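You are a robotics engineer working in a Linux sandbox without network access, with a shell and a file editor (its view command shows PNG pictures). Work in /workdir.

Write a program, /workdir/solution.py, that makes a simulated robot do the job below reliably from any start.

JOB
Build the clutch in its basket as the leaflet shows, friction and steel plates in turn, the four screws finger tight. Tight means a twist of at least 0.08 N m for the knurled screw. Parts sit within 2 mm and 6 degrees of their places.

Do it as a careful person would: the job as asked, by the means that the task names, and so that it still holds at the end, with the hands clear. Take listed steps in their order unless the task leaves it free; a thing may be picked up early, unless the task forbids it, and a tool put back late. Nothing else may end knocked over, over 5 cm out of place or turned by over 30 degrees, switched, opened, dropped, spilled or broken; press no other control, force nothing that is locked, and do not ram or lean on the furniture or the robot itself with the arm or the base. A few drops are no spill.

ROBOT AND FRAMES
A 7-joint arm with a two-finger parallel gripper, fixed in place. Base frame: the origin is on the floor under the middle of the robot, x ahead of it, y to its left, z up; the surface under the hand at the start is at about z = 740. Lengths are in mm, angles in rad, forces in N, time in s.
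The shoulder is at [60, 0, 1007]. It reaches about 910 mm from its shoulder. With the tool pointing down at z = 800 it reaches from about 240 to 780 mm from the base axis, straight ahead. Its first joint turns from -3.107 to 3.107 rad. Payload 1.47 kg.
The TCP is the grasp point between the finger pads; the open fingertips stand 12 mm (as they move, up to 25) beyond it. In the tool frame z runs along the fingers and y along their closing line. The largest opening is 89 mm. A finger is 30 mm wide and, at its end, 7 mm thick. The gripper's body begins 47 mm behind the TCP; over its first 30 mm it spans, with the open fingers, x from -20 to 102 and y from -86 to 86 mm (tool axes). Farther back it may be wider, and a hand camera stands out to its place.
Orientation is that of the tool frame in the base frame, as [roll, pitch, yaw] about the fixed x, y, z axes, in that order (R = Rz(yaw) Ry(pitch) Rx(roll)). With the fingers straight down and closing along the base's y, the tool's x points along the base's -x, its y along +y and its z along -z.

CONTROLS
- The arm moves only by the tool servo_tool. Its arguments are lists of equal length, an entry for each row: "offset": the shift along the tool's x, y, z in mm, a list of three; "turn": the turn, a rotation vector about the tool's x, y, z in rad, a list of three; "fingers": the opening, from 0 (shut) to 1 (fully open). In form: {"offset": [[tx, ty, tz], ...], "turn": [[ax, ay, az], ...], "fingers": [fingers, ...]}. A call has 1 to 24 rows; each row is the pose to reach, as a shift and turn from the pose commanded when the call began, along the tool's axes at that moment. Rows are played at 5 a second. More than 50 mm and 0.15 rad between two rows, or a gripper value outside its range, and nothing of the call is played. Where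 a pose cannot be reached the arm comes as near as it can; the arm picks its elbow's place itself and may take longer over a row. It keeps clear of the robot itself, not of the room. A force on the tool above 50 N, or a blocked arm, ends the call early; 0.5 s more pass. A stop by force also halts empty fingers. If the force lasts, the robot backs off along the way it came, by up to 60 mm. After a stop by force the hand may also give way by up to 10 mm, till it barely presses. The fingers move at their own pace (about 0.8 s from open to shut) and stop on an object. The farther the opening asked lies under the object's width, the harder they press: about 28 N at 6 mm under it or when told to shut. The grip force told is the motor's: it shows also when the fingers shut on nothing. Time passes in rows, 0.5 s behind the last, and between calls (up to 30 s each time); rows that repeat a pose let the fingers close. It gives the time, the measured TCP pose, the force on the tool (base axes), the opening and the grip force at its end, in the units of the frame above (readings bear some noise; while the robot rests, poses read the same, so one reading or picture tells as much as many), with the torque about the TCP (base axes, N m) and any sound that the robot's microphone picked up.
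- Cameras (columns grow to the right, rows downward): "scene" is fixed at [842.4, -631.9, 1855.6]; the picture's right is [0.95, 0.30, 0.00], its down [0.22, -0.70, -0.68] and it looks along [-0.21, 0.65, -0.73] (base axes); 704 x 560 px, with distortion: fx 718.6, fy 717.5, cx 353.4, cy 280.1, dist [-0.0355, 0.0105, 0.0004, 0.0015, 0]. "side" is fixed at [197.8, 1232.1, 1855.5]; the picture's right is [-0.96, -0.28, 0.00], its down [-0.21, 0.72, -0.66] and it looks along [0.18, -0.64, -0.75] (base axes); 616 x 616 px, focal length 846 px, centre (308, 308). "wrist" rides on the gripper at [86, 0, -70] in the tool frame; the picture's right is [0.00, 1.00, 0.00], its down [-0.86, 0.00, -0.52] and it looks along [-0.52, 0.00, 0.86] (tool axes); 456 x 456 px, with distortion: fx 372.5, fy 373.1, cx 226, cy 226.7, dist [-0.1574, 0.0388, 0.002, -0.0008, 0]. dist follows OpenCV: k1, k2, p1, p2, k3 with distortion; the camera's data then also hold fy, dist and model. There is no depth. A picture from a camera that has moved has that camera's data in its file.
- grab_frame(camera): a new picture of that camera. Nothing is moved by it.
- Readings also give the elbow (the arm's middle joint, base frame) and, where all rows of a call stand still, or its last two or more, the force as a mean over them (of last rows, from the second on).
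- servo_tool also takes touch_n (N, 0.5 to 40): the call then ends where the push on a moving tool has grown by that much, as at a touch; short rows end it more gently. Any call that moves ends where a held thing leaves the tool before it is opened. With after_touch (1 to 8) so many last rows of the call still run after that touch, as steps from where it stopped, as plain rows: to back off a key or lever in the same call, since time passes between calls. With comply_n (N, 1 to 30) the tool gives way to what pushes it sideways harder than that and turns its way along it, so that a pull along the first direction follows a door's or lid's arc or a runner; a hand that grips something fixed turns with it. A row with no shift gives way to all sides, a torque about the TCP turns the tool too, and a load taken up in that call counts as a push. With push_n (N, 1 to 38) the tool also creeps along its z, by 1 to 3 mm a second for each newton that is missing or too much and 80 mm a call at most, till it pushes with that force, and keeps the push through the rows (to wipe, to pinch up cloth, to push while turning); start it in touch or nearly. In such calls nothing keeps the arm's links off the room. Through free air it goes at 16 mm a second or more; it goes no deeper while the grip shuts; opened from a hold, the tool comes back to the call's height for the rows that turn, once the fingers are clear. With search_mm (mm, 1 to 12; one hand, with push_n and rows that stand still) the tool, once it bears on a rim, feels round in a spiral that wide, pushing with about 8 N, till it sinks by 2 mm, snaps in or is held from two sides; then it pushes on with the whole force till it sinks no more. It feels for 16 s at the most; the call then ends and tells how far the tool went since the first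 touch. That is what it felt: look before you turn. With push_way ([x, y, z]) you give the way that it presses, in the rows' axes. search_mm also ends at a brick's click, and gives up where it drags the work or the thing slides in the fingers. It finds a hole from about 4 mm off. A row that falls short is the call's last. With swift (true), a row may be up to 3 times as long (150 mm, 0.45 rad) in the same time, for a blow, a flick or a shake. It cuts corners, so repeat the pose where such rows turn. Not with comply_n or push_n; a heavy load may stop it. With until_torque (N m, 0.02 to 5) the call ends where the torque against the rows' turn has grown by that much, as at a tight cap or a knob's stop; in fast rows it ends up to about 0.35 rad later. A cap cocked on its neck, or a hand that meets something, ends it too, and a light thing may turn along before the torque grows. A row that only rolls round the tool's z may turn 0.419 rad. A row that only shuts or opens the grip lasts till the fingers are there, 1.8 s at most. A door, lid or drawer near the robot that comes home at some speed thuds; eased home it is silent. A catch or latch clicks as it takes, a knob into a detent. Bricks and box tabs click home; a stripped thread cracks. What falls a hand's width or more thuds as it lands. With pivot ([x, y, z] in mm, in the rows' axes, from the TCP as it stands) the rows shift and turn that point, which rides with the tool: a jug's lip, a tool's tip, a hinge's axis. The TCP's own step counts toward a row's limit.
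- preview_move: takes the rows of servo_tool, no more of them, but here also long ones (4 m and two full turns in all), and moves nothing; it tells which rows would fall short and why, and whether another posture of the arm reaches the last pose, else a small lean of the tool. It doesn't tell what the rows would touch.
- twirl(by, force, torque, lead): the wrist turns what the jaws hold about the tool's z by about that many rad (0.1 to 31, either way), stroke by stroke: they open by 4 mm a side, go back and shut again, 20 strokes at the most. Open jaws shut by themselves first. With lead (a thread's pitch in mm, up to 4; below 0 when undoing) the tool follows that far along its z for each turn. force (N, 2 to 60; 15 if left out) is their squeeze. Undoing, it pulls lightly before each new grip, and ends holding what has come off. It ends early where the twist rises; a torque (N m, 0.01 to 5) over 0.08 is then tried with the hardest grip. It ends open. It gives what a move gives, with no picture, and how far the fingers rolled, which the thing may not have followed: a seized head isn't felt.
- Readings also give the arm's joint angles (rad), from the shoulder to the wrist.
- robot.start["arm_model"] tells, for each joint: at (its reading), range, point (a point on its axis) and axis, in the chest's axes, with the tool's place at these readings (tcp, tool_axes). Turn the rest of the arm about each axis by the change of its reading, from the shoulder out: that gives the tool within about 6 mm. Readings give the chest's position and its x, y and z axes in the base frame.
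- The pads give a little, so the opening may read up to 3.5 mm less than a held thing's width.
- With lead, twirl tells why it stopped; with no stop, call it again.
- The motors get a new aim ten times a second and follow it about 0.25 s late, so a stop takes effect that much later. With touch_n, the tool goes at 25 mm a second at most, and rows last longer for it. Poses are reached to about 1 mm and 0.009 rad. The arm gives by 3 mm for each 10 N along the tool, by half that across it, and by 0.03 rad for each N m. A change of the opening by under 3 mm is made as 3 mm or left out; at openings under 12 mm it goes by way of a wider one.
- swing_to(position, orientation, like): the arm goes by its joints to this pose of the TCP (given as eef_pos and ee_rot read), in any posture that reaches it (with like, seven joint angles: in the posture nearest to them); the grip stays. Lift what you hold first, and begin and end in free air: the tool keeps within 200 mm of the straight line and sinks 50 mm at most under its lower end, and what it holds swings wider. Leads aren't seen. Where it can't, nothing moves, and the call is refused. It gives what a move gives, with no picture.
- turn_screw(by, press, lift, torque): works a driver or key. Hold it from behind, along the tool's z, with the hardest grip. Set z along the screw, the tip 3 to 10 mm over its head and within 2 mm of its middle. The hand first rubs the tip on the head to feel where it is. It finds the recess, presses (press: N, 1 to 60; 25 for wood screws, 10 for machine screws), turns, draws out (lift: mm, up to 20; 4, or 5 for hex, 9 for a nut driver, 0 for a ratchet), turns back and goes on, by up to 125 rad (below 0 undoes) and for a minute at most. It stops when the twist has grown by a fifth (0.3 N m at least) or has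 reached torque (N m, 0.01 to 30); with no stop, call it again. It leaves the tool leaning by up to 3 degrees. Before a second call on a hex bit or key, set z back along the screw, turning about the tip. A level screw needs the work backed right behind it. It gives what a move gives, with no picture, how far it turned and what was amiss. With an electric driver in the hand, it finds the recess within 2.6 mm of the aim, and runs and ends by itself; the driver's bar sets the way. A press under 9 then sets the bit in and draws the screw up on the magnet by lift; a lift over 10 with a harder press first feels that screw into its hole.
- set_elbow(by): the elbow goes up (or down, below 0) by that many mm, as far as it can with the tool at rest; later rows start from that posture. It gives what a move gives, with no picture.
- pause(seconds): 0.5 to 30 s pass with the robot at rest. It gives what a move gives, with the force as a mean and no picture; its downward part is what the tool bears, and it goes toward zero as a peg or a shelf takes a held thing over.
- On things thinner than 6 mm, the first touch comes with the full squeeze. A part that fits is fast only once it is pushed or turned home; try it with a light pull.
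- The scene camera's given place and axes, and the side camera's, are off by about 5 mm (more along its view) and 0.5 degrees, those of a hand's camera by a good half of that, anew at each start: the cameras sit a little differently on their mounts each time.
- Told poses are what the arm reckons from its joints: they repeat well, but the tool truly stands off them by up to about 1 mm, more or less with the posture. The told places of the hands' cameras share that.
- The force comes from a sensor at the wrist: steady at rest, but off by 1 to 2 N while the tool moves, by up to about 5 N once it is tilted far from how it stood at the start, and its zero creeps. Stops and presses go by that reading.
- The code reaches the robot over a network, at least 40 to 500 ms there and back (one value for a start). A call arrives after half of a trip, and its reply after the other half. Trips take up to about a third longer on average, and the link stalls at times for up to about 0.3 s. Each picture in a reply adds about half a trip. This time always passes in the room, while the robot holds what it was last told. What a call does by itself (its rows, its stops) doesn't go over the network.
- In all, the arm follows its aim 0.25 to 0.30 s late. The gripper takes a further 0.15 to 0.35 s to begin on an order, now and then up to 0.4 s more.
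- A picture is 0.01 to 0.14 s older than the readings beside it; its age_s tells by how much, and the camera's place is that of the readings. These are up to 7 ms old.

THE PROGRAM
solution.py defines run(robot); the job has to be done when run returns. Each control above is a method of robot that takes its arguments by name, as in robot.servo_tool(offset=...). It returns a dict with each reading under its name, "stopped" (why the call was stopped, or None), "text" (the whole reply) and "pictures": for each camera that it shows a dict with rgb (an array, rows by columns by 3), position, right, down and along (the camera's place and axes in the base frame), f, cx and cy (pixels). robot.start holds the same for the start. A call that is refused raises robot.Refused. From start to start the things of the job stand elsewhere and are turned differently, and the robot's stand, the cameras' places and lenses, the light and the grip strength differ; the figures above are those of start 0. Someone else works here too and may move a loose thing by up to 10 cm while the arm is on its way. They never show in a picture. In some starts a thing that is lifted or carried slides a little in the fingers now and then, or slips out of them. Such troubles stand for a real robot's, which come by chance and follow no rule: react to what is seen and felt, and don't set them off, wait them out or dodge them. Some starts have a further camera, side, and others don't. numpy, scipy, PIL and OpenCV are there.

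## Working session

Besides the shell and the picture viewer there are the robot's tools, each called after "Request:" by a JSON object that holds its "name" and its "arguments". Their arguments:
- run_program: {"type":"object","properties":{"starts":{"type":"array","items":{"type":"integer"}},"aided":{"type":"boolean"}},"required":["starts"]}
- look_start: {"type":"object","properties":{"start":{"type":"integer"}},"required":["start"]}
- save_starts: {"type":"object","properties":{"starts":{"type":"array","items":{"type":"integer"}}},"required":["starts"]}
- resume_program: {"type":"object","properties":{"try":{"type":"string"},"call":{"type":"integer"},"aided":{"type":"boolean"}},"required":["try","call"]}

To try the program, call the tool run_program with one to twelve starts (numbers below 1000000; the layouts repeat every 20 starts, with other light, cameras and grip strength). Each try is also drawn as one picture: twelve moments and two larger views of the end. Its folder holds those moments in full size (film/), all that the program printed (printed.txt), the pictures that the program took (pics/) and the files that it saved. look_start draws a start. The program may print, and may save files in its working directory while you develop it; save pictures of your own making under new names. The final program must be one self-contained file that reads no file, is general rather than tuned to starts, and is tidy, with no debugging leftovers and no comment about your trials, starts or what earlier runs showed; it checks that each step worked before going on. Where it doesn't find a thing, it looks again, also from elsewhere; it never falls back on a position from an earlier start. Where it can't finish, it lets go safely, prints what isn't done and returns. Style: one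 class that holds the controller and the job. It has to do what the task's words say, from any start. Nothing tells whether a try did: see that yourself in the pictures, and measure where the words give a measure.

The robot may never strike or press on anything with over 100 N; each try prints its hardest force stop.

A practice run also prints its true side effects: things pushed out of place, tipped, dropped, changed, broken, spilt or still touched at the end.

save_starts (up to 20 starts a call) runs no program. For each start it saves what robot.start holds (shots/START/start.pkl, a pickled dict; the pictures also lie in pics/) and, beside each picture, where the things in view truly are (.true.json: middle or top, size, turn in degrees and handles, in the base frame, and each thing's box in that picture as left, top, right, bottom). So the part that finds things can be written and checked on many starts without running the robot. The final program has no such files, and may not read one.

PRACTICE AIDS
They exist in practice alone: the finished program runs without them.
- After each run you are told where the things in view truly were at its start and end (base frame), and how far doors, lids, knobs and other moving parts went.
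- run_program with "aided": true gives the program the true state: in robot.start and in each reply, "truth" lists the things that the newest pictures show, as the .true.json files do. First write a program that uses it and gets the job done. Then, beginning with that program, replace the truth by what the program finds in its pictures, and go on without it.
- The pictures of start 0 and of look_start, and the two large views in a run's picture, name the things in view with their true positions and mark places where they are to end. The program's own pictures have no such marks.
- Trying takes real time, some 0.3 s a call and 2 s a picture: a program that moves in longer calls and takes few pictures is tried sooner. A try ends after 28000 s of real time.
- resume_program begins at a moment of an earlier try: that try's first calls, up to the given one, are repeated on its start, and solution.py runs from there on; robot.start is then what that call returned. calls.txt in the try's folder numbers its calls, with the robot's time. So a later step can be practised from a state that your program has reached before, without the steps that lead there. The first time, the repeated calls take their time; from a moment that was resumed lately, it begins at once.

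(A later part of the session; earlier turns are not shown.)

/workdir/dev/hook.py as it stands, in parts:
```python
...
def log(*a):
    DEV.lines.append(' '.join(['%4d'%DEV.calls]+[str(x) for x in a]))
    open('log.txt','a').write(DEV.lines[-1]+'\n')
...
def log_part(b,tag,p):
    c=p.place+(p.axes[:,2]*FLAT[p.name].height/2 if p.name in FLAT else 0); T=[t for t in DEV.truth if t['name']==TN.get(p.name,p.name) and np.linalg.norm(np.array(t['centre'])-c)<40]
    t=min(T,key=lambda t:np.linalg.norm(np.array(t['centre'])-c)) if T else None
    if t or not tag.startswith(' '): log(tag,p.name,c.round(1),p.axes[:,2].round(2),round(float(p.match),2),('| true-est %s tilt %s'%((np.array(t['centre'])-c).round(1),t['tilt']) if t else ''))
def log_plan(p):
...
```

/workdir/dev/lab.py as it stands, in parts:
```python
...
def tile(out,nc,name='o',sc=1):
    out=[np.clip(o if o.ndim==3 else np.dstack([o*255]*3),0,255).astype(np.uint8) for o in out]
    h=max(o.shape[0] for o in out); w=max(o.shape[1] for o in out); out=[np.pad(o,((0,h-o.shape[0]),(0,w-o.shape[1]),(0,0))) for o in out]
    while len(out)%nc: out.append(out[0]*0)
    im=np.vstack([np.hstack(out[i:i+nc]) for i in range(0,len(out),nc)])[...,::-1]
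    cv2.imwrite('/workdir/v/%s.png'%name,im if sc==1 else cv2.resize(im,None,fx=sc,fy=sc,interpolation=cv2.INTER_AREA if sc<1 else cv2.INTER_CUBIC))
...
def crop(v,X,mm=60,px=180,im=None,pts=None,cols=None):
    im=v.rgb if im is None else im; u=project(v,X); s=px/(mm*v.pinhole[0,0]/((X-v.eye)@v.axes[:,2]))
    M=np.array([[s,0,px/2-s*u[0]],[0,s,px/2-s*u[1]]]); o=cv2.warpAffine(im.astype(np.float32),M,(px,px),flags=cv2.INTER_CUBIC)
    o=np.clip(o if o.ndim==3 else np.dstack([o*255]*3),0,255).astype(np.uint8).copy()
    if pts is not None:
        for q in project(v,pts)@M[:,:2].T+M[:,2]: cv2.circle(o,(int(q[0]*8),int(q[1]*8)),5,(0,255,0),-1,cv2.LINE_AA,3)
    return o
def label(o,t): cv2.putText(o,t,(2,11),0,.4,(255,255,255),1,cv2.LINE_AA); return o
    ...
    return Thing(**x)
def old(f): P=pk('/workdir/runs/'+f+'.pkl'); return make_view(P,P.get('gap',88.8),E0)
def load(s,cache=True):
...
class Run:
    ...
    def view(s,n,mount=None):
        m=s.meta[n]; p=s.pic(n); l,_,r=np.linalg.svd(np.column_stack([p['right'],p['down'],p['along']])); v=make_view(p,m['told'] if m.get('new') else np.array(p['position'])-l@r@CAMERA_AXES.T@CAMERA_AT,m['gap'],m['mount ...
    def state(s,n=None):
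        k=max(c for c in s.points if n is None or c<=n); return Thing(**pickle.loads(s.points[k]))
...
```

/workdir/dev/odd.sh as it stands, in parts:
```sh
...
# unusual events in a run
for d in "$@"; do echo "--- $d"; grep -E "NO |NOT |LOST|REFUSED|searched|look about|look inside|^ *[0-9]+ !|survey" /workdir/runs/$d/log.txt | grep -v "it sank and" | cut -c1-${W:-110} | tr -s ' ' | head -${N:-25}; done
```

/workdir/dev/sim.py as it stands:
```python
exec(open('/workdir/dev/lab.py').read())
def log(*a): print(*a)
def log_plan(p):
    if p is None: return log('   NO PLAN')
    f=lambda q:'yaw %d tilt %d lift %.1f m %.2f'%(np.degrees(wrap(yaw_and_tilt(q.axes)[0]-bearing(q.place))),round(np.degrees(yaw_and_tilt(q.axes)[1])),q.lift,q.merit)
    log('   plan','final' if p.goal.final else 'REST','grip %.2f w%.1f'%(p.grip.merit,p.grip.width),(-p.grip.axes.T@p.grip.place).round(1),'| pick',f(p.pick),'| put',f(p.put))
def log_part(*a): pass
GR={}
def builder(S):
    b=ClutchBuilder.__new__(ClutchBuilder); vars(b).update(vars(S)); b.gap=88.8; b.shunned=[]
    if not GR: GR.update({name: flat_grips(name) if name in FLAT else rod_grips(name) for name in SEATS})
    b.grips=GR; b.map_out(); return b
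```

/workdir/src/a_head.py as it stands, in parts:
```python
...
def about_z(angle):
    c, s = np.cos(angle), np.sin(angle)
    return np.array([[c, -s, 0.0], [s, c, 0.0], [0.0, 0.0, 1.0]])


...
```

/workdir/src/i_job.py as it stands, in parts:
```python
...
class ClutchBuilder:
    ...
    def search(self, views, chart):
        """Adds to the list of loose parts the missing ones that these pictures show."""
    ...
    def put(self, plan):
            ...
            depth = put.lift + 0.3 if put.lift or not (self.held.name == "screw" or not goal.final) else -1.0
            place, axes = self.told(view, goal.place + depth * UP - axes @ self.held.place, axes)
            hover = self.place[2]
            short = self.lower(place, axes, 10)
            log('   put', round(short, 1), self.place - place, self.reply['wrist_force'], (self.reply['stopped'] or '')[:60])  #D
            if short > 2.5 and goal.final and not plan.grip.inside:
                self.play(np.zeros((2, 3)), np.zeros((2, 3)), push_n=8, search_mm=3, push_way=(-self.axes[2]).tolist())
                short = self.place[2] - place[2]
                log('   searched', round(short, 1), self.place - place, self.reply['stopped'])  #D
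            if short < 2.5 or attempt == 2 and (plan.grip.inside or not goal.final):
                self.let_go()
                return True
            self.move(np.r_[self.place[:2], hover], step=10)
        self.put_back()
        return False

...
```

Request:
{"name": "run_program", "arguments": {"starts": [29,30,31,32,33,34], "aided": true}}

```text
start 29: the program ran to its end; ended at 2513 s after 1446 calls; force stops 0; side effects: none; picture: runs/032_start29/film.png
truly, at the start (base frame, mm): thrust washer middle [396.0, 422.0, 758.0], turned -45.0 degrees; clutch hub middle [366.0, 193.0, 761.0], turned -67.0 degrees; friction plate middle [78.0, 499.0, 757.0], turned -27.0 degrees; steel plate middle [531.0, 43.0, 757.0], turned -45.0 degrees; friction plate middle [174.0, 389.0, 757.0], turned -23.0 degrees; steel plate middle [634.0, -60.0, 757.0], turned -38.0 degrees; friction plate middle [196.0, 601.0, 757.0], turned -19.0 degrees; steel plate middle [745.0, 50.0, 757.0], turned -31.0 degrees; friction plate middle [291.0, 491.0, 757.0], turned -15.0 degrees; push pin middle [674.0, 281.0, 763.0], turned -15.0 degrees; thrust bearing middle [600.0, 263.0, 769.0], turned -45.0 degrees; pressure plate middle [641.0, 153.0, 761.0], turned -40.0 degrees; clutch spring middle [264.0, 279.0, 763.0], turned -106.0 degrees; clutch spring middle [543.0, 261.0, 757.0], turned 19.0 degrees; clutch spring middle [422.0, 399.0, 753.0], turned 70.0 degrees; clutch spring middle [566.0, 450.0, 755.0], turned -140.0 degrees
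truly, at the end (base frame, mm): thrust washer middle [481.0, 325.0, 786.0], turned -147.0 degrees; clutch hub middle [481.0, 325.0, 809.0], turned -134.0 degrees; friction plate middle [481.0, 325.0, 794.0], turned -135.0 degrees; steel plate middle [481.0, 325.0, 801.0], turned 47.0 degrees; friction plate middle [481.0, 325.0, 798.0], turned -90.0 degrees; steel plate middle [481.0, 325.0, 796.0], turned 47.0 degrees; friction plate middle [481.0, 325.0, 808.0], turned -90.0 degrees; steel plate middle [481.0, 325.0, 806.0], turned 47.0 degrees; friction plate middle [481.0, 325.0, 803.0], turned -90.0 degrees; push pin middle [481.0, 326.0, 812.0], turned -75.0 degrees; thrust bearing middle [481.0, 325.0, 810.0], turned -27.0 degrees; pressure plate middle [481.0, 325.0, 812.0], turned -42.0 degrees; clutch spring middle [480.0, 352.0, 814.0], turned -91.0 degrees; clutch spring middle [482.0, 299.0, 814.0], turned -165.0 degrees; clutch spring middle [454.0, 324.0, 814.0], turned -100.0 degrees; clutch spring middle [508.0, 327.0, 814.0], turned -122.0 degrees
The clutch is built and its four screws are tight.
calls 1446 clock 2513.0 real 4216 built 20 surveys 1

start 30: the program ran to its end; ended at 3453 s after 1770 calls; force stops 0; side effects: none; picture: runs/032_start30/film.png
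truly, at the start (base frame, mm): thrust washer middle [397.0, 422.0, 758.0], turned -45.0 degrees; clutch hub middle [368.0, 210.0, 761.0], turned 45.0 degrees; friction plate middle [71.0, 480.0, 757.0], turned -15.0 degrees; steel plate middle [528.0, 15.0, 757.0], turned -41.0 degrees; friction plate middle [186.0, 390.0, 757.0], turned -11.0 degrees; steel plate middle [638.0, -81.0, 757.0], turned -34.0 degrees; friction plate middle [166.0, 603.0, 757.0], turned -7.0 degrees; steel plate middle [740.0, 36.0, 757.0], turned -27.0 degrees; friction plate middle [281.0, 514.0, 757.0], turned -3.0 degrees; push pin middle [591.0, 327.0, 763.0], turned 39.0 degrees; thrust bearing middle [600.0, 263.0, 769.0], turned -45.0 degrees; pressure plate middle [630.0, 132.0, 761.0], turned -36.0 degrees; clutch spring middle [278.0, 178.0, 755.0], turned 72.0 degrees; clutch spring middle [472.0, 206.0, 748.0], turned -11.0 degrees; clutch spring middle [408.0, 266.0, 750.0], turned 149.0 degrees; clutch spring middle [258.0, 219.0, 755.0], turned -14.0 degrees
truly, at the end (base frame, mm): thrust washer middle [481.0, 325.0, 786.0], turned -127.0 degrees; clutch hub middle [481.0, 325.0, 809.0], turned 45.0 degrees; friction plate middle [481.0, 325.0, 794.0], turned -135.0 degrees; steel plate middle [481.0, 325.0, 801.0], turned 45.0 degrees; friction plate middle [481.0, 325.0, 798.0], turned -135.0 degrees; steel plate middle [481.0, 325.0, 796.0], turned 45.0 degrees; friction plate middle [481.0, 325.0, 808.0], turned -90.0 degrees; steel plate middle [481.0, 325.0, 806.0], turned 45.0 degrees; friction plate middle [481.0, 325.0, 803.0], turned -90.0 degrees; push pin middle [481.0, 325.0, 812.0], turned 14.0 degrees; thrust bearing middle [481.0, 325.0, 810.0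], turned -25.0 degrees; pressure plate middle [480.0, 325.0, 812.0], turned -45.0 degrees; clutch spring middle [480.0, 352.0, 814.0], turned 122.0 degrees; clutch spring middle [507.0, 325.0, 814.0], turned -34.0 degrees; clutch spring middle [454.0, 325.0, 814.0], turned -33.0 degrees; clutch spring middle [480.0, 299.0, 814.0], turned 34.0 degrees
The clutch is built and its four screws are tight.
calls 1770 clock 3452.8 real 4733 built 20 surveys 2

start 31: the program ran to its end; ended at 2442 s after 1553 calls; force stops 0; side effects: none; picture: runs/032_start31/film.png
truly, at the start (base frame, mm): thrust washer middle [432.0, 528.0, 758.0], turned -45.0 degrees; clutch hub middle [395.0, 305.0, 761.0], turned -44.0 degrees; friction plate middle [119.0, 592.0, 757.0], turned -25.0 degrees; steel plate middle [603.0, 123.0, 757.0], turned -39.0 degrees; friction plate middle [218.0, 484.0, 757.0], turned -21.0 degrees; steel plate middle [715.0, 30.0, 757.0], turned -32.0 degrees; friction plate middle [234.0, 697.0, 757.0], turned -17.0 degrees; steel plate middle [814.0, 151.0, 757.0], turned -25.0 degrees; friction plate middle [333.0, 589.0, 757.0], turned -13.0 degrees; push pin middle [660.0, 470.0, 763.0], turned -4.0 degrees; thrust bearing middle [678.0, 377.0, 769.0], turned -44.0 degrees; pressure plate middle [721.0, 269.0, 761.0], turned -44.0 degrees; clutch spring middle [248.0, 343.0, 755.0], turned -125.0 degrees; clutch spring middle [476.0, 521.0, 753.0], turned -13.0 degrees; clutch spring middle [424.0, 384.0, 749.0], turned 127.0 degrees; clutch spring middle [435.0, 451.0, 765.0], turned 96.0 degrees
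truly, at the end (base frame, mm): thrust washer middle [516.0, 431.0, 786.0], turned -135.0 degrees; clutch hub middle [516.0, 431.0, 809.0], turned -43.0 degrees; friction plate middle [516.0, 431.0, 794.0], turned -89.0 degrees; steel plate middle [516.0, 431.0, 801.0], turned 46.0 degrees; friction plate middle [516.0, 431.0, 798.0], turned -89.0 degrees; steel plate middle [516.0, 431.0, 796.0], turned 46.0 degrees; friction plate middle [516.0, 431.0, 803.0], turned -89.0 degrees; steel plate middle [516.0, 431.0, 806.0], turned 46.0 degrees; friction plate middle [516.0, 431.0, 808.0], turned -89.0 degrees; push pin middle [516.0, 431.0, 812.0], turned -45.0 degrees; thrust bearing middle [517.0, 431.0, 810.0], turned -35.0 degrees; pressure plate middle [516.0, 432.0, 812.0], turned -43.0 degrees; clutch spring middle [543.0, 432.0, 814.0], turned 176.0 degrees; clutch spring middle [517.0, 405.0, 814.0], turned -22.0 degrees; clutch spring middle [515.0, 459.0, 814.0], turned -109.0 degrees; clutch spring middle [489.0, 431.0, 814.0], turned 142.0 degrees
The clutch is built and its four screws are tight.
calls 1553 clock 2441.8 real 3859 built 20 surveys 1

start 32: the program ran to its end; ended at 2978 s after 1754 calls; force stops 0; side effects: none; picture: runs/032_start32/film.png
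truly, at the start (base frame, mm): thrust washer middle [432.0, 458.0, 758.0], turned -45.0 degrees; clutch hub middle [384.0, 239.0, 761.0], turned 47.0 degrees; friction plate middle [97.0, 539.0, 757.0], turned -27.0 degrees; steel plate middle [574.0, 54.0, 757.0], turned -48.0 degrees; friction plate middle [191.0, 428.0, 757.0], turned -23.0 degrees; steel plate middle [673.0, -54.0, 757.0], turned -41.0 degrees; friction plate middle [216.0, 640.0, 757.0], turned -19.0 degrees; steel plate middle [788.0, 52.0, 757.0], turned -34.0 degrees; friction plate middle [310.0, 529.0, 757.0], turned -15.0 degrees; push pin middle [848.0, 255.0, 763.0], turned 44.0 degrees; thrust bearing middle [649.0, 328.0, 769.0], turned -44.0 degrees; pressure plate middle [690.0, 159.0, 761.0], turned -43.0 degrees; clutch spring middle [273.0, 298.0, 763.0], turned -45.0 degrees; clutch spring middle [348.0, 325.0, 755.0], turned -69.0 degrees; clutch spring middle [469.0, 440.0, 756.0], turned 45.0 degrees; clutch spring middle [368.0, 370.0, 763.0], turned 82.0 degrees
truly, at the end (base frame, mm): thrust washer middle [516.0, 360.0, 786.0], turned -139.0 degrees; clutch hub middle [516.0, 360.0, 809.0], turned 45.0 degrees; friction plate middle [516.0, 360.0, 794.0], turned -135.0 degrees; steel plate middle [516.0, 360.0, 801.0], turned 45.0 degrees; friction plate middle [516.0, 361.0, 798.0], turned -90.0 degrees; steel plate middle [516.0, 360.0, 796.0], turned 46.0 degrees; friction plate middle [516.0, 361.0, 808.0], turned -90.0 degrees; steel plate middle [516.0, 360.0, 806.0], turned 45.0 degrees; friction plate middle [516.0, 361.0, 803.0], turned -90.0 degrees; push pin middle [516.0, 360.0, 812.0], turned 30.0 degrees; thrust bearing middle [516.0, 360.0, 810.0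], turned -22.0 degrees; pressure plate middle [516.0, 360.0, 812.0], turned -44.0 degrees; clutch spring middle [489.0, 359.0, 814.0], turned -101.0 degrees; clutch spring middle [515.0, 387.0, 814.0], turned -23.0 degrees; clutch spring middle [543.0, 360.0, 814.0], turned 127.0 degrees; clutch spring middle [516.0, 333.0, 814.0], turned 125.0 degrees
Not finished: the screw could not be built in. Not built in: screw. Screws not tight: 1.
calls 1754 clock 2978.0 real 4217 built 19 surveys 1

start 33: the program ran to its end; ended at 2270 s after 1514 calls; force stops 0; side effects: none; picture: runs/032_start33/film.png
truly, at the start (base frame, mm): thrust washer middle [132.0, 579.0, 758.0], turned 0.0 degrees; clutch hub middle [274.0, 407.0, 761.0], turned -24.0 degrees; friction plate middle [-137.0, 397.0, 757.0], turned 18.0 degrees; steel plate middle [510.0, 424.0, 757.0], turned 4.0 degrees; friction plate middle [8.0, 386.0, 757.0], turned 22.0 degrees; steel plate middle [656.0, 433.0, 757.0], turned 11.0 degrees; friction plate middle [-125.0, 553.0, 757.0], turned 26.0 degrees; steel plate middle [646.0, 588.0, 757.0], turned 18.0 degrees; friction plate middle [21.0, 541.0, 757.0], turned 30.0 degrees; push pin middle [455.0, 310.0, 763.0], turned -32.0 degrees; thrust bearing middle [388.0, 610.0, 769.0], turned 0.0 degrees; pressure plate middle [500.0, 579.0, 761.0], turned 9.0 degrees; clutch spring middle [351.0, 524.0, 757.0], turned -165.0 degrees; clutch spring middle [169.0, 685.0, 755.0], turned -31.0 degrees; clutch spring middle [165.0, 324.0, 755.0], turned -15.0 degrees; clutch spring middle [295.0, 300.0, 755.0], turned 120.0 degrees
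truly, at the end (base frame, mm): thrust washer middle [260.0, 570.0, 786.0], turned 64.0 degrees; clutch hub middle [260.0, 570.0, 809.0], turned 0.0 degrees; friction plate middle [260.0, 570.0, 808.0], turned -90.0 degrees; steel plate middle [260.0, 570.0, 801.0], turned 60.0 degrees; friction plate middle [260.0, 570.0, 794.0], turned -90.0 degrees; steel plate middle [260.0, 570.0, 796.0], turned 60.0 degrees; friction plate middle [260.0, 570.0, 798.0], turned -90.0 degrees; steel plate middle [260.0, 570.0, 806.0], turned 91.0 degrees; friction plate middle [260.0, 570.0, 803.0], turned -45.0 degrees; push pin middle [260.0, 570.0, 812.0], turned -32.0 degrees; thrust bearing middle [261.0, 570.0, 810.0], turned 22.0 degrees; pressure plate middle [261.0, 570.0, 812.0], turned 91.0 degrees; clutch spring middle [280.0, 552.0, 814.0], turned -88.0 degrees; clutch spring middle [279.0, 590.0, 814.0], turned -55.0 degrees; clutch spring middle [241.0, 588.0, 814.0], turned 47.0 degrees; clutch spring middle [242.0, 551.0, 814.0], turned 123.0 degrees
Not finished: the screw could not be built in. Not built in: screw, screw. Screws not tight: 2.
calls 1514 clock 2269.7 real 3123 built 18 surveys 2

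start 34: the program ran to its end; ended at 2625 s after 1458 calls; force stops 0; side effects: none; picture: runs/032_start34/film.png
truly, at the start (base frame, mm): thrust washer middle [538.0, 351.0, 758.0], turned -45.0 degrees; clutch hub middle [498.0, 130.0, 761.0], turned -35.0 degrees; friction plate middle [192.0, 426.0, 757.0], turned -23.0 degrees; steel plate middle [699.0, -22.0, 757.0], turned -45.0 degrees; friction plate middle [294.0, 321.0, 757.0], turned -19.0 degrees; steel plate middle [802.0, -125.0, 757.0], turned -38.0 degrees; friction plate middle [304.0, 534.0, 757.0], turned -15.0 degrees; steel plate middle [912.0, -14.0, 757.0], turned -31.0 degrees; friction plate middle [406.0, 429.0, 757.0], turned -11.0 degrees; push pin middle [757.0, 277.0, 763.0], turned -37.0 degrees; thrust bearing middle [733.0, 171.0, 769.0], turned -47.0 degrees; pressure plate middle [808.0, 88.0, 761.0], turned -40.0 degrees; clutch spring middle [385.0, 113.0, 755.0], turned 153.0 degrees; clutch spring middle [423.0, 182.0, 749.0], turned -135.0 degrees; clutch spring middle [491.0, 233.0, 748.0], turned -132.0 degrees; clutch spring middle [544.0, 296.0, 755.0], turned 68.0 degrees
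truly, at the end (base frame, mm): thrust washer middle [622.0, 254.0, 786.0], turned -149.0 degrees; clutch hub middle [623.0, 254.0, 809.0], turned -44.0 degrees; friction plate middle [622.0, 255.0, 794.0], turned -134.0 degrees; steel plate middle [622.0, 254.0, 801.0], turned 16.0 degrees; friction plate middle [622.0, 255.0, 798.0], turned -134.0 degrees; steel plate middle [622.0, 254.0, 796.0], turned 46.0 degrees; friction plate middle [622.0, 255.0, 803.0], turned -134.0 degrees; steel plate middle [623.0, 254.0, 806.0], turned 46.0 degrees; friction plate middle [622.0, 255.0, 808.0], turned -89.0 degrees; push pin middle [623.0, 255.0, 812.0], turned -47.0 degrees; thrust bearing middle [622.0, 255.0, 810.0], turned -2.0 degrees; pressure plate middle [623.0, 254.0, 812.0], turned -44.0 degrees; clutch spring middle [623.0, 227.0, 814.0], turned -123.0 degrees; clutch spring middle [622.0, 281.0, 814.0], turned -56.0 degrees; clutch spring middle [650.0, 255.0, 814.0], turned 176.0 degrees; clutch spring middle [596.0, 253.0, 814.0], turned 102.0 degrees
Not finished: the screw could not be built in. Not built in: screw, screw. Screws not tight: 2.
calls 1458 clock 2624.9 real 3253 built 18 surveys 1
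```

```bash
cd /workdir && cat > dev/att.py <<'E'
"""att.py RUN... : one line per attempt; only odd ones unless A=1; F=first call"""
import sys,re,os,glob
def nums(l,k=0): return [float(x) for x in re.findall(r'\[([^\]]*)\]',l)[k].replace(',',' ').split()]
for r in sys.argv[1:]:
  for d in sorted(glob.glob('/workdir/runs/'+r+'*')):
    print('##',d.split('/')[-1]); rows=[]; cur=None
    for l in open(d+'/log.txt'):
        w=l.split()
        if len(w)<2 or not w[0].isdigit(): continue
        k=w[1]
        if k=='==': cur=dict(n=int(w[0]),t=[w[0],w[2][:6]],odd=False,ok=False); rows.append(cur); continue
        if cur is None: continue
        t=cur['t']; odd=True
        if k=='fit':
            p,a=nums(l),nums(l,1); m=float(l.split('|')[0].split()[-1]); s='%s(%d %d %d a%.1f m%.2f)'%('' if w[2][:3]==t[1][:3] else w[2],*p,a[2],m); odd=m<.4
            if 'true-est' in l and max(map(abs,nums(l,2)))>2.6: s+='TRUE%s'%nums(l,2)
        elif k=='plan':
            m=re.search(r'grip (\S+) w(\S+).*pick yaw (\S+) tilt (\S+) lift (\S+).*put yaw (\S+) tilt (\S+) lift (\S+)',l).groups(); s='%s g%s w%s %s/%s%s>%s/%s'%(w[2][0],m[0],m[1],m[2],m[3],'^'+m[4] if float(m[4]) else '',m[5],m[6]); odd=False
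            if w[2]=='REST': cur['ok']=True
        elif k=='last':
            p=nums(l); e=(p[0]**2+p[1]**2)**.5; odd=e>2 or float(w[-1])<.3; s='LL%.1f/%s'%(e,w[-1]) if odd else ''
        elif k=='picked':
            odd=float(w[2])>1.5 or abs(float(w[3])-float(w[4]))>1.5 and float(w[4])<70; s='pk%s/%s'%(w[2],w[3]) if odd else ''
        elif k=='hold':
            p,a=nums(l),nums(l,1); e=sum(x*x for x in p)**.5; odd=e>2.5 or max(map(abs,a))>4; s='hold%s r%d m%s g%s'%([round(x) for x in p],max(map(abs,a)),w[-2],w[-1]) if odd else ''
        elif k=='put': odd=float(w[2])>2.5; s='put'+w[2] if odd else ''
        elif k=='searched': s='srch'+w[2]
        elif k=='inspect': s='OK%s'%w[-2]; odd=False; cur['ok']=True
        elif k=='NOT': s='NOTSEAT%s/%s/%s'%([round(x,1) for x in nums(l)],w[-2],w[-1])
        elif k=='NO': s='NO'+w[2]
        elif k=='REFUSED': s='REF'; odd=False
        elif k=='LOST': s='LOST'
        elif k=='!':
            if 'sank' in l or 'torque grew' in l: continue
            s='!'+('left' if 'left the tool' in l else ' '.join(w[2:14]))
        elif k=='look': s='look_'+w[2]
        elif k=='survey': s='SURVEY'
        elif k=='ran': s='ran'+w[3]; odd=w[3]!='4'
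        elif k=='twirl': s='tw%s%s'%(w[2],w[3][0]); odd=w[3]!='True'
        elif k=='at': s='at'+w[3]; odd=float(w[3])>1
        elif k=='steered': s='steer'; odd=False
        else: continue
        if s: t.append(s)
        cur['odd']|=odd
    for c in rows:
        if c['n']>=int(os.environ.get('F',0)) and c['n']<=int(os.environ.get('T',9999)) and (c['odd'] or not c['ok'] or os.environ.get('A')): print(' '.join(c['t'])[:int(os.environ.get('W',230))])
E
python3 dev/att.py 032_
```

```text
## 032_start29
374 fricti (291 490 756 a1.0 m0.82) f g0.00 w73.2 64/0>16/0 hold[0, 0, -4] r0 m0.68 g77.5 OK0.57
414 steel (744 49 756 a1.0 m0.85) f g-1.13 w73.2 -44/24>-2/24 hold[1, -2, -3] r2 m0.63 g80.5 OK0.45
452 fricti (195 600 756 a1.0 m0.83) f g0.00 w73.2 48/0>16/0 hold[0, 0, -3] r1 m0.65 g78.0 OK0.66
535 bearin (599 263 769 a1.0 m0.98) f g-0.40 w23.8 4/24>7/24 hold[1, 0, 0] r8 m0.71 g23.7 OK0.58
703 spring (541 261 756 a0.6 m0.66) f g-0.12 w16.6 107/51>-78/0 put13.5 srch-1.2 OK0.78
1306 fasten at-0.3 ran4 at0.3 tw8T REF NOTSEAT[4.2, 0.8, 4.0]/0.91/1.0 at0.9 tw0T REF NOTSEAT[4.2, 1.1, 3.7]/0.91/1.0 at-0.5 tw0T REF NOTSEAT[4.1, 0.5, 3.9]/0.91/1.0 at0.1 tw0T OK0.92
## 032_start30
283 fricti REF (70 479 757 a1.0 m0.88) f g0.00 w73.2 48/0>-19/0 hold[1, 0, -2] r0 m0.7 g77.2 OK0.52
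363 fricti (185 390 757 a1.0 m0.88) f g0.00 w73.2 69/0>-19/0 hold[0, 0, -3] r0 m0.66 g77.9 OK0.57
444 fricti (281 513 757 a1.0 m0.85) f g0.00 w73.2 74/0>16/0 hold[0, 0, -3] r0 m0.7 g77.9 OK0.6
486 steel (740 36 757 a1.0 m0.88) f g-0.97 w73.2 -35/24>1/24 hold[1, -1, -2] r1 m0.69 g79.2 OK0.47
528 fricti (165 603 757 a1.0 m0.86) f g0.00 w73.2 56/0>16/0 hold[0, 0, -3] r0 m0.67 g77.2 OK0.69
1247 screw (332 94 751 a-1.0 m0.67) R g-0.26 w4.9 89/70>-28/-10 LL0.8/0.19
1260 screw (490 153 767 a-1.0 m0.73) R g-0.28 w4.9 -35/71>-28/-10 pk0.1/0.0
1280 screw (487 147 769 a-1.0 m0.55) R g-0.28 w4.9 54/71>-28/-10 pk-1.0/0.0
1336 screw (375 221 748 a-0.1 m0.59) f g-0.09 w16.2 148/-3>40/90 REF NOTSEAT[-0.0, 3.1, 3.7]/0.81/1.0
1469 screw (487 147 767 a-1.0 m0.74) R g-0.28 w4.9 -25/71>-28/-10 pk0.3/0.0
1494 screw (486 144 768 a-1.0 m0.73) R g-0.28 w4.9 53/67>-28/-10 pk0.2/0.0
1514 screw (485 143 767 a-1.0 m0.71) R g-0.28 w4.9 -57/66>-28/-10 LL0.4/0.21
1527 screw (485 144 767 a-1.0 m0.71) R g-0.28 w4.9 81/70>-28/-10 pk1.1/0.0
1549 screw (479 141 768 a-1.0 m0.71) R g-0.26 w4.9 21/59>-28/-10 pk0.6/0.0
1571 screw (479 141 767 a-1.0 m0.60) R g-0.25 w4.9 -8/52>-28/-10 pk1.1/0.0
1596 screw (477 146 768 a-1.0 m0.68) R g-0.26 w4.9 102/70>-28/-10 LL1.2/0.15
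1610 screw (478 146 768 a-1.0 m0.72) R g-0.25 w4.9 -29/50>-28/-10 pk0.4/0.0
1632 screw (477 140 768 a-1.0 m0.71) R g-0.26 w4.9 132/67>-28/-10 pk0.9/0.0
## 032_start31
147 washer (432 528 757 a1.0 m0.97) f g0.00 w37.8 83/0>1/0 hold[0, 0, 0] r4 m0.91 g37.5 OK0.73
222 fricti (119 591 756 a1.0 m0.85) f g0.00 w73.2 43/0>19/0 hold[1, 0, -3] r0 m0.69 g77.2 OK0.47
299 fricti (218 483 756 a1.0 m0.85) f g0.00 w73.2 60/0>19/0 hold[0, 0, -3] r0 m0.68 g77.5 OK0.56
376 fricti (235 696 756 a1.0 m0.80) f g0.00 w73.2 51/0>10/0 hold[0, 0, -3] r0 m0.69 g77.5 OK0.59
417 steel (814 150 756 a1.0 m0.76) f g-0.97 w73.2 -41/24>-3/24 hold[0, -2, -3] r0 m0.6 g79.0 OK0.45
462 fricti (333 588 756 a1.0 m0.83) f g0.00 w73.2 65/0>10/0 hold[1, 0, -3] r0 m0.73 g77.5 OK0.67
658 spring (424 384 748 a0.0 m0.73) f g0.00 w16.6 171/-40>-76/50 LL2.1/0.67 steer OK0.76
709 spring (475 521 752 a0.3 m0.73) f g-0.35 w16.6 -99/41>-69/-30 LL2.2/0.83 OK0.74
1180 screw (400 315 767 a0.7 m-0.37) look_about (353 293 748 a-0.1 m0.57) (448 173 750 a-1.0 m0.67) R g-0.26 w4.9 52/70>-53/-10 steer
1369 screw (356 286 751 a-0.9 m0.38) look_about (353 293 747 a-0.1 m0.55) (355 290 752 a-0.9 m0.39) look_about (353 293 747 a-0.1 m0.56) (352 293 747 a-0.1 m0.54) f g-0.09 w16.2 -110/-3>-30/90 OK0.95
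## 032_start32
235 fricti REF (97 539 757 a1.0 m0.91) f g0.00 w73.2 48/0>-11/0 hold[1, 0, -3] r0 m0.75 g77.2 OK0.5
307 fricti (191 428 757 a1.0 m0.88) f g0.00 w73.2 56/0>24/0 hold[1, 0, -3] r0 m0.65 g78.0 OK0.55
386 fricti (310 529 756 a1.0 m0.85) f g0.00 w73.2 63/0>15/0 hold[0, 0, -4] r0 m0.69 g78.0 OK0.57
426 steel (788 51 756 a1.0 m0.85) f g-0.97 w73.2 -42/24>1/24 hold[1, -2, -3] r1 m0.69 g78.8 OK0.48
465 fricti (216 640 757 a1.0 m0.88) f g0.00 w73.2 57/0>24/0 hold[0, 0, -3] r0 m0.7 g78.0 OK0.66
545 bearin (649 328 769 a1.0 m0.98) f g-0.40 w23.8 5/24>6/24 hold[2, 0, -3] r6 m0.8 g23.7 OK0.56
716 spring (368 370 761 a1.0 m0.72) f g0.00 w16.6 -5/0>53/0 put14.7 srch-1.1 OK0.73
1117 screw (506 180 767 a-1.0 m0.72) R g-0.28 w4.9 19/74>-28/-10 pk0.9/0.0
1290 screw (503 182 767 a-1.0 m0.73) R g-0.28 w4.9 130/69>-28/-10 pk0.9/0.0
1313 screw (505 184 767 a-1.0 m0.52) R g-0.24 w4.9 -2/59>-28/-20 pk2.0/12.7
1333 screw (505 185 768 a-1.0 m0.72) R g-0.28 w4.9 -54/80>-28/-10 pk0.2/0.0
1358 screw (505 185 767 a-1.0 m0.72) R g-0.28 w4.9 35/66>-28/-10 pk0.9/0.0
1382 screw (504 185 767 a-1.0 m0.59) R g-0.28 w4.9 79/71>-28/-10 pk-0.6/0.0
1404 screw (511 185 767 a-1.0 m0.73) R g-0.26 w4.9 -33/63>-28/-10 pk0.8/0.0
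1427 screw (508 177 767 a-1.0 m0.57) R g-0.25 w4.9 -60/56>-28/-10 pk2.0/12.7
1449 screw (509 179 767 a-1.0 m0.73) R g-0.26 w4.9 66/58>-28/-10 pk1.4/0.0
1470 screw (504 178 767 a-1.0 m0.72) R g-0.26 w4.9 155/58>-28/-10 pk0.7/0.0
1494 screw (505 177 768 a-1.0 m0.67) R g-0.25 w4.9 99/60>-28/-10 pk-0.2/0.0
1515 screw (506 177 767 a-1.0 m0.73) R g-0.25 w4.9 18/51>-28/-10 pk1.0/0.0
1539 screw (498 187 767 a-0.9 m0.52) R g-0.25 w4.9 -25/44>-28/-10 pk0.2/0.0
1562 screw (498 197 767 a-1.0 m0.72) R g-0.28 w4.9 -9/77>-28/-10 pk0.8/0.0
1585 screw (499 190 768 a-1.0 m0.70) R g-0.28 w4.9 53/80^2.2>-28/-10 pk0.6/0.0
1612 screw (499 190 768 a-1.0 m0.71) R g-0.24 w4.9 52/50>-28/-20 pk0.2/0.0
1634 screw (499 191 767 a-1.0 m0.71) R g-0.24 w4.9 -55/37>-28/-20 pk0.8/0.0
1658 screw (492 182 767 a-1.0 m0.71) R g-0.24 w4.9 1/36>-28/-20 pk0.7/0.0
1684 screw (499 170 768 a-1.0 m0.69) R g-0.25 w4.9 82/44>-28/-10 pk0.2/0.0
1708 screw (509 171 767 a-1.0 m0.72) R g-0.24 w4.9 50/40>-28/-20 pk1.8/12.7
1729 screw (508 170 768 a-1.0 m0.70) R g-0.24 w4.9 -81/50>-28/-20 pk0.1/0.0
## 032_start33
245 washer (132 578 758 a1.0 m0.96) f g0.00 w37.8 -79/0>4/0 hold[0, 0, 0] r6 m0.87 g37.5 OK0.78
284 hub (274 405 761 a1.0 m0.71) f g0.00 w63.6 -40/0>-25/0 hold[1, 0, 6] r1 m0.63 g64.0 OK0.71
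326 fricti REF REF look_about REF REF REF (-136 397 757 a1.0 m0.85) f g0.00 w73.2 54/0>-7/0 REF
341 fricti (8 385 756 a1.0 m0.83) f g0.00 w73.2 77/0>-7/0 hold[0, 0, -3] r1 m0.64 g77.2 OK0.51
426 fricti REF (-124 552 757 a1.0 m0.85) f g0.00 w73.2 70/0>-7/0 hold[0, 0, -4] r0 m0.63 g78.0 OK0.58
499 fricti (21 540 756 a1.0 m0.82) f g0.00 w73.2 79/0>28/0 hold[1, 0, -3] r0 m0.72 g77.2 OK0.61
575 fricti REF REF look_about REF REF REF (-136 397 756 a1.0 m0.85) f g0.00 w73.2 54/0>-7/0 REF
591 fricti REF (-136 397 756 a1.0 m0.85) f g0.00 w73.2 -116/0>1/0 REF
596 fricti REF (-136 397 756 a1.0 m0.85) f g0.00 w73.2 54/0>-7/0 REF
601 fricti REF (-136 397 756 a1.0 m0.85) f g0.00 w73.2 -116/0>1/0 REF
683 bearin (388 609 770 a1.0 m0.98) f g-0.40 w23.8 -1/24>19/24 hold[2, 0, -1] r15 m0.69 g23.5 OK0.57
1025 fasten at-0.9 ran1 at-0.4 tw14F tw25T OK0.95
1310 screw (170 547 748 a-0.1 m0.51) NOPLAN
1323 screw REF REF (-81 271 781 a0.6 m-0.13) look_about REF REF REF (170 547 748 a-0.1 m0.53) NOPLAN
1344 screw (169 554 752 a-0.9 m0.44) NOPLAN
1357 screw (170 547 748 a-0.1 m0.59) NOPLAN
1367 screw (170 547 748 a-0.1 m0.54) NOPLAN
1377 screw (170 547 748 a-0.1 m0.52) NOPLAN
1386 screw (171 547 748 a-0.1 m0.52) NOPLAN
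1395 screw (170 547 748 a-0.1 m0.52) NOPLAN
1404 screw (170 547 748 a-0.1 m0.52) NOPLAN
1413 screw (170 547 748 a-0.1 m0.53) NOPLAN
1422 screw (170 547 748 a-0.1 m0.52) NOPLAN
1431 screw (170 547 748 a-0.1 m0.52) NOPLAN
1440 screw (170 547 748 a-0.1 m0.52) NOPLAN
1449 screw (170 547 748 a-0.1 m0.53) NOPLAN
1459 screw (170 547 748 a-0.1 m0.52) NOPLAN
1468 screw (170 547 748 a-0.1 m0.52) NOPLAN
1477 screw (171 547 748 a-0.1 m0.53) NOPLAN
1486 screw (170 547 748 a-0.1 m0.52) NOPLAN
1495 screw (170 547 748 a-0.1 m0.52) NOPLAN
1504 screw (170 547 748 a-0.1 m0.52) NOPLAN
## 032_start34
234 fricti (192 425 757 a1.0 m0.90) f g0.00 w73.2 56/0>-6/0 hold[0, 0, -3] r0 m0.78 g78.1 OK0.49
485 fricti (405 429 757 a1.0 m0.87) f g0.00 w73.2 81/0>29/0 hold[0, 0, -3] r0 m0.73 g77.6 OK0.68
570 bearin (733 170 769 a1.0 m0.98) f g-0.40 w23.8 2/24>20/24 hold[-1, 0, 1] r11 m0.76 g24.1 OK0.61
974 screw (546 -2 767 a-1.0 m0.59) R g-0.28 w4.9 -19/68>-28/-10 pk0.7/0.0
1154 screw (654 333 751 a-0.3 m0.68) NOPLAN
1164 screw (654 333 751 a-0.3 m0.66) NOPLAN
1177 screw (544 -9 767 a-1.0 m0.57) R g-0.28 w4.9 -28/66>-28/-10 LL0.7/0.13
1190 screw (654 333 752 a-0.4 m0.61) NOPLAN
1201 screw (542 -8 768 a-1.0 m0.55) R g-0.28 w4.9 98/73>-28/-10 LL0.2/0.14
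1214 screw (654 333 751 a-0.3 m0.66) NOPLAN
1224 screw (544 -8 767 a-1.0 m0.70) R g-0.28 w4.9 35/65>-28/-10 pk1.0/0.0
1249 screw (551 -18 768 a-1.0 m0.70) R g-0.28 w4.9 77/70>-28/-10 LL1.1/0.24
1262 screw (653 333 751 a-0.4 m0.65) NOPLAN
1272 screw (551 -18 768 a-1.0 m0.70) R g-0.28 w4.9 125/66>-28/-10 LL0.3/-0.05
1286 screw (654 333 751 a-0.3 m0.65) NOPLAN
1296 screw (551 -18 768 a-1.0 m0.72) R g-0.26 w4.9 -49/79>-28/-10 pk0.6/0.0
1319 screw (654 333 751 a-0.4 m0.62) NOPLAN
1331 screw (545 -22 767 a-1.0 m0.57) R g-0.26 w4.9 150/57>-28/-10 pk1.2/0.0
1355 screw (653 333 751 a-0.4 m0.65) NOPLAN
1365 screw (654 333 751 a-0.4 m0.61) NOPLAN
1377 screw (541 -28 769 a-1.0 m0.59) R g-0.28 w4.9 44/71>-28/-10 pk0.4/0.0
1403 screw (653 333 751 a-0.4 m0.59) NOPLAN
1413 screw (541 -28 768 a-1.0 m0.72) R g-0.28 w4.9 99/78>-28/-10 pk0.6/0.0
1436 screw (535 -29 767 a-1.0 m0.66) R g-0.03 w16.2 41/59^2.3>-30/-20 pk16.9/22.7
```

```bash
cd /workdir && cat > /tmp/a.py <<'E'
exec(open('/workdir/dev/sim.py').read())
out=[]
for run,n,P in (('32',1117,(506,180,767)),('30',1260,(490,153,767)),('33',1367,(170,547,748)),('34',1154,(654,333,751))):
    R=Run('032_start'+run); ns=[k for k in R.meta if k>n][:4]; b=builder(R.state(n)); print((np.array(P)-b.basket.place)@about_z(b.facing))
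    for k in ns: v=R.view(k); out.append(label(crop(v,np.array(P,float),80,240,im=np.sqrt(v.rgb/255)*270,pts=np.array([P],float)),'%s %d %s'%(run,k,R.meta[k]['who'][0])))
tile(out,4)
E
python3 /tmp/a.py
```

```text
[-134.74 -121.14   26.55]
[-115.44 -128.61   26.66]
[-22.65  90.61   7.75]
[77.8  33.07 10.35]
```

View /workdir/v/o.png

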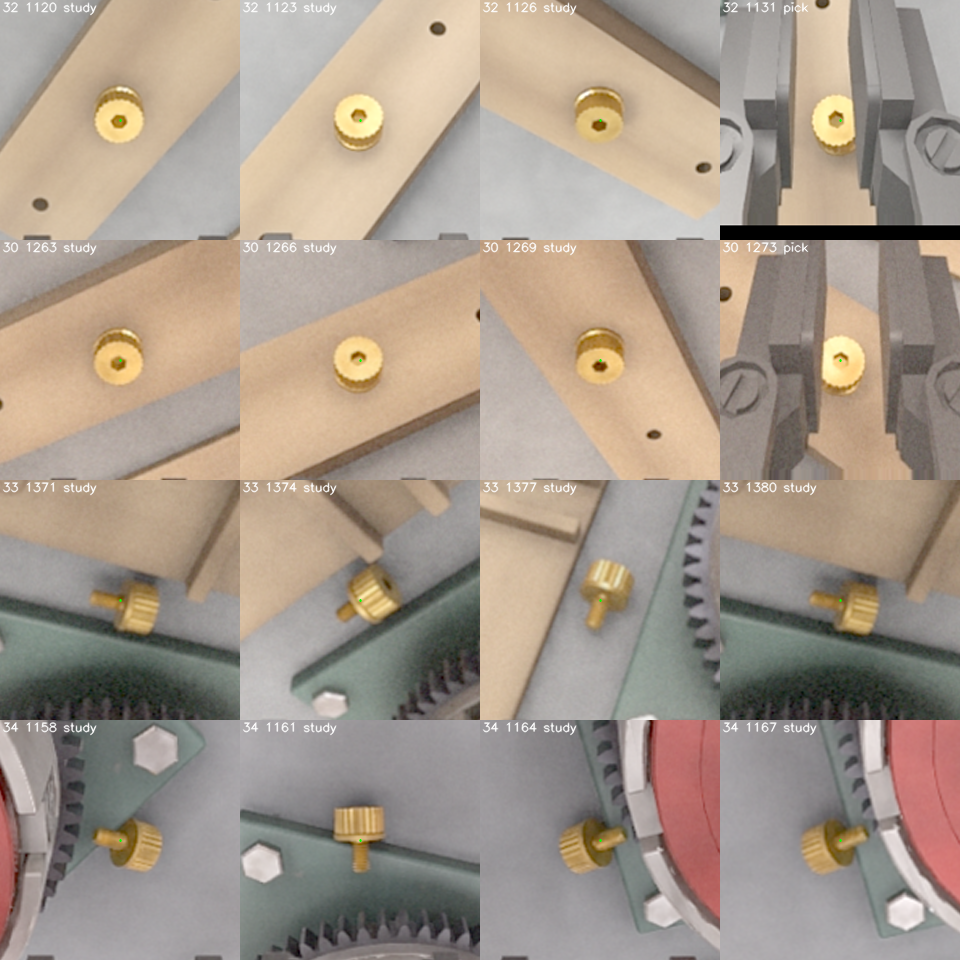

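```bash
cd /workdir; ls; ls src dev; wc -l src/*.py; cat dev/mk.py
```

```text
dev
pics
runs
shots
solution.py
src
src_v0
src_v1
src_v2
start0
v
dev:
att.py
base.py
cam.py
ctl.py
e1.py
e2.py
e3.py
e4.py
e5.py
e6.py
e7.py
e8.py
e9.py
ed.py
hook.py
lab.py
m1.py
m2.py
mk.py
ms.py
odd.sh
show.py
sim.py
t1.py
t2.py
t3.py
t4.py

src:
a_head.py
b_arm.py
c_view.py
d_edges.py
e_parts.py
f_bench.py
g_rods.py
h_plan.py
i_job.py
   76 src/a_head.py
   40 src/b_arm.py
  118 src/c_view.py
  155 src/d_edges.py
   88 src/e_parts.py
   88 src/f_bench.py
  288 src/g_rods.py
  228 src/h_plan.py
  756 src/i_job.py
 1837 total
"""mk.py final | mk.py [touch=1] [stop=N] [from=RUN:CALL]"""
import sys,glob,re,pickle,zlib,base64
src=''.join(open(f).read() for f in sorted(glob.glob('/workdir/src/*.py')))
if 'final' in sys.argv:
    out=[]
    for l in src.split('\n'):
        if l.endswith('#D'): continue
        out.append(l[1:-5] if l.endswith('#D1') else l)
    src='\n'.join(out)
else:
    o=dict(a.split('=') for a in sys.argv[1:]); state,call='',0
    if 'from' in o:
        r,call=o['from'].split(':'); call=int(call); P=pickle.load(open(glob.glob('/workdir/runs/'+r+'*/dev.pkl')[0],'rb'))['points']
        state=base64.b64encode(zlib.compress(P[call])).decode()
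    src+=open('/workdir/dev/hook.py').read()+'VERBOSE=%s\nTOUCH=%s\nSTOP_AT=%s\nCALL0=%d\nSTATE=%r\n'%(o.get('v',0),o.get('touch',0),o.get('stop',0),call,state)
compile(src,'s','exec'); open('/workdir/solution.py','w').write(src); print(len(src.split('\n')),'lines')
```

```bash
cd /workdir; cat src/a_head.py src/b_arm.py
```

```text
"""Builds a multi-plate clutch in its basket, guided by the wrist camera and the force sensor."""
from types import SimpleNamespace as Thing

import cv2
import numpy as np
from scipy.optimize import least_squares
from scipy.spatial.transform import Rotation

rad = np.radians
UP = np.array([0.0, 0.0, 1.0])
FULL_GAP = 88.8
SIDE = 500
SHOULDER = np.array([60.0, 0.0, 1007.0])
CAMERA_AT = np.array([86.0, 0.0, -70.0])
CAMERA_AXES = np.array([[0.0, -0.8554, -0.518], [1.0, 0.0, 0.0], [0.0, -0.518, 0.8554]])


# ---------------------------------------------------------------- geometry

def unit(v):
    v = np.asarray(v, float)
    return v / np.maximum(np.linalg.norm(v, axis=-1, keepdims=True), 1e-12)


def wrap(angle, period=2 * np.pi):
    return (angle + period / 2) % period - period / 2


def heading(yaw):
    return np.array([np.cos(yaw), np.sin(yaw), 0.0])


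def about_z(angle):
    c, s = np.cos(angle), np.sin(angle)
    return np.array([[c, -s, 0.0], [s, c, 0.0], [0.0, 0.0, 1.0]])


def turned(vector):
    return cv2.Rodrigues(np.asarray(vector, float))[0]


def turn_between(a, b):
    """Rotation vector, in the axes of a, that leads from orientation a to b."""
    return Rotation.from_matrix(a.T @ b).as_rotvec()


def angles_of(axes):
    """Roll, pitch and yaw of an orientation."""
    yaw = np.arctan2(axes[1, 0], axes[0, 0])
    rest = about_z(-yaw) @ axes
    return [float(np.arctan2(-rest[1, 2], rest[1, 1])), float(np.arctan2(-rest[2, 0], rest[0, 0])), float(yaw)]


def tool_axes(yaw, tilt):
    """Tool with a level closing line, its camera side towards yaw and raised by tilt."""
    c, s = np.cos(tilt), np.sin(tilt)
    return about_z(yaw) @ np.array([[c, 0.0, s], [0.0, -1.0, 0.0], [s, 0.0, -c]])


def yaw_and_tilt(axes):
    yaw = np.arctan2(axes[0, 1], -axes[1, 1])
    return yaw, np.arctan2(axes[2, 0], -axes[2, 2])


def bearing(point):
    return np.arctan2(point[1] - SHOULDER[1], point[0] - SHOULDER[0])


def reach(point):
    return np.hypot(point[0] - SHOULDER[0], point[1] - SHOULDER[1])


def tip_length(gap):
    """How far the fingertips stand beyond the TCP at an opening."""
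    return np.sqrt(55.0 ** 2 - (gap / 2 - 8.935) ** 2) - 30.04


# ---------------------------------------------------------------- the arm

def arm_from(start):
    model, chest = start["arm_model"], np.array(start["chest position"], float)
    return Thing(at=np.array(model["at"]), range=np.array(model["range"]),
                 point=np.array(model["point"]) + chest, axis=unit(model["axis"]),
                 tcp=np.array(model["tcp"]) + chest, axes=np.array(model["tool_axes"]).T)


def forward(arm, joints):
    """TCP, tool axes, and each joint's point and axis."""
    turn, shift = np.eye(3), np.zeros(3)
    points, axes = np.zeros((7, 3)), np.zeros((7, 3))
    for i in range(7):
        points[i], axes[i] = turn @ arm.point[i] + shift, turn @ arm.axis[i]
        turn = turn @ turned(arm.axis[i] * (joints[i] - arm.at[i]))
        shift = points[i] - turn @ arm.point[i]
    return turn @ arm.tcp + shift, turn @ arm.axes, points, axes


def posture(arm, place, axes):
    """Joint angles with the elbow up that reach a pose with room to spare, or None."""
    if np.linalg.norm(place - 247 * axes[:, 2] - SHOULDER) > 730:
        return None
    facing = bearing(place - 200 * axes[:, 2])
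    joints = np.array([facing, 0.3, 0, 1.7, 0, 1.4, -wrap(yaw_and_tilt(axes)[0] - facing)])
    free = [0, 1, 3, 4, 5, 6]
    for _ in range(40):
        tcp, now, points, hinges = forward(arm, joints)
        miss = np.r_[(place - tcp) / 300, cv2.Rodrigues(axes @ now.T)[0].ravel()]
        if np.abs(miss).max() < 1e-3:
            within = (joints > arm.range[:, 0] + 0.1) & (joints < arm.range[:, 1] - 0.1)
            stretch = np.linalg.norm(points[5] - SHOULDER)
            return joints if within.all() and stretch < 643 and points[5, 2] > 830 else None
        rates = np.c_[np.cross(hinges, tcp - points) / 300, hinges][free].T
        step = np.linalg.solve(rates.T @ rates + 1e-4 * np.eye(6), rates.T @ miss)
        joints[free] += step / max(1.0, np.abs(step).max() / 0.3)
    return None
```

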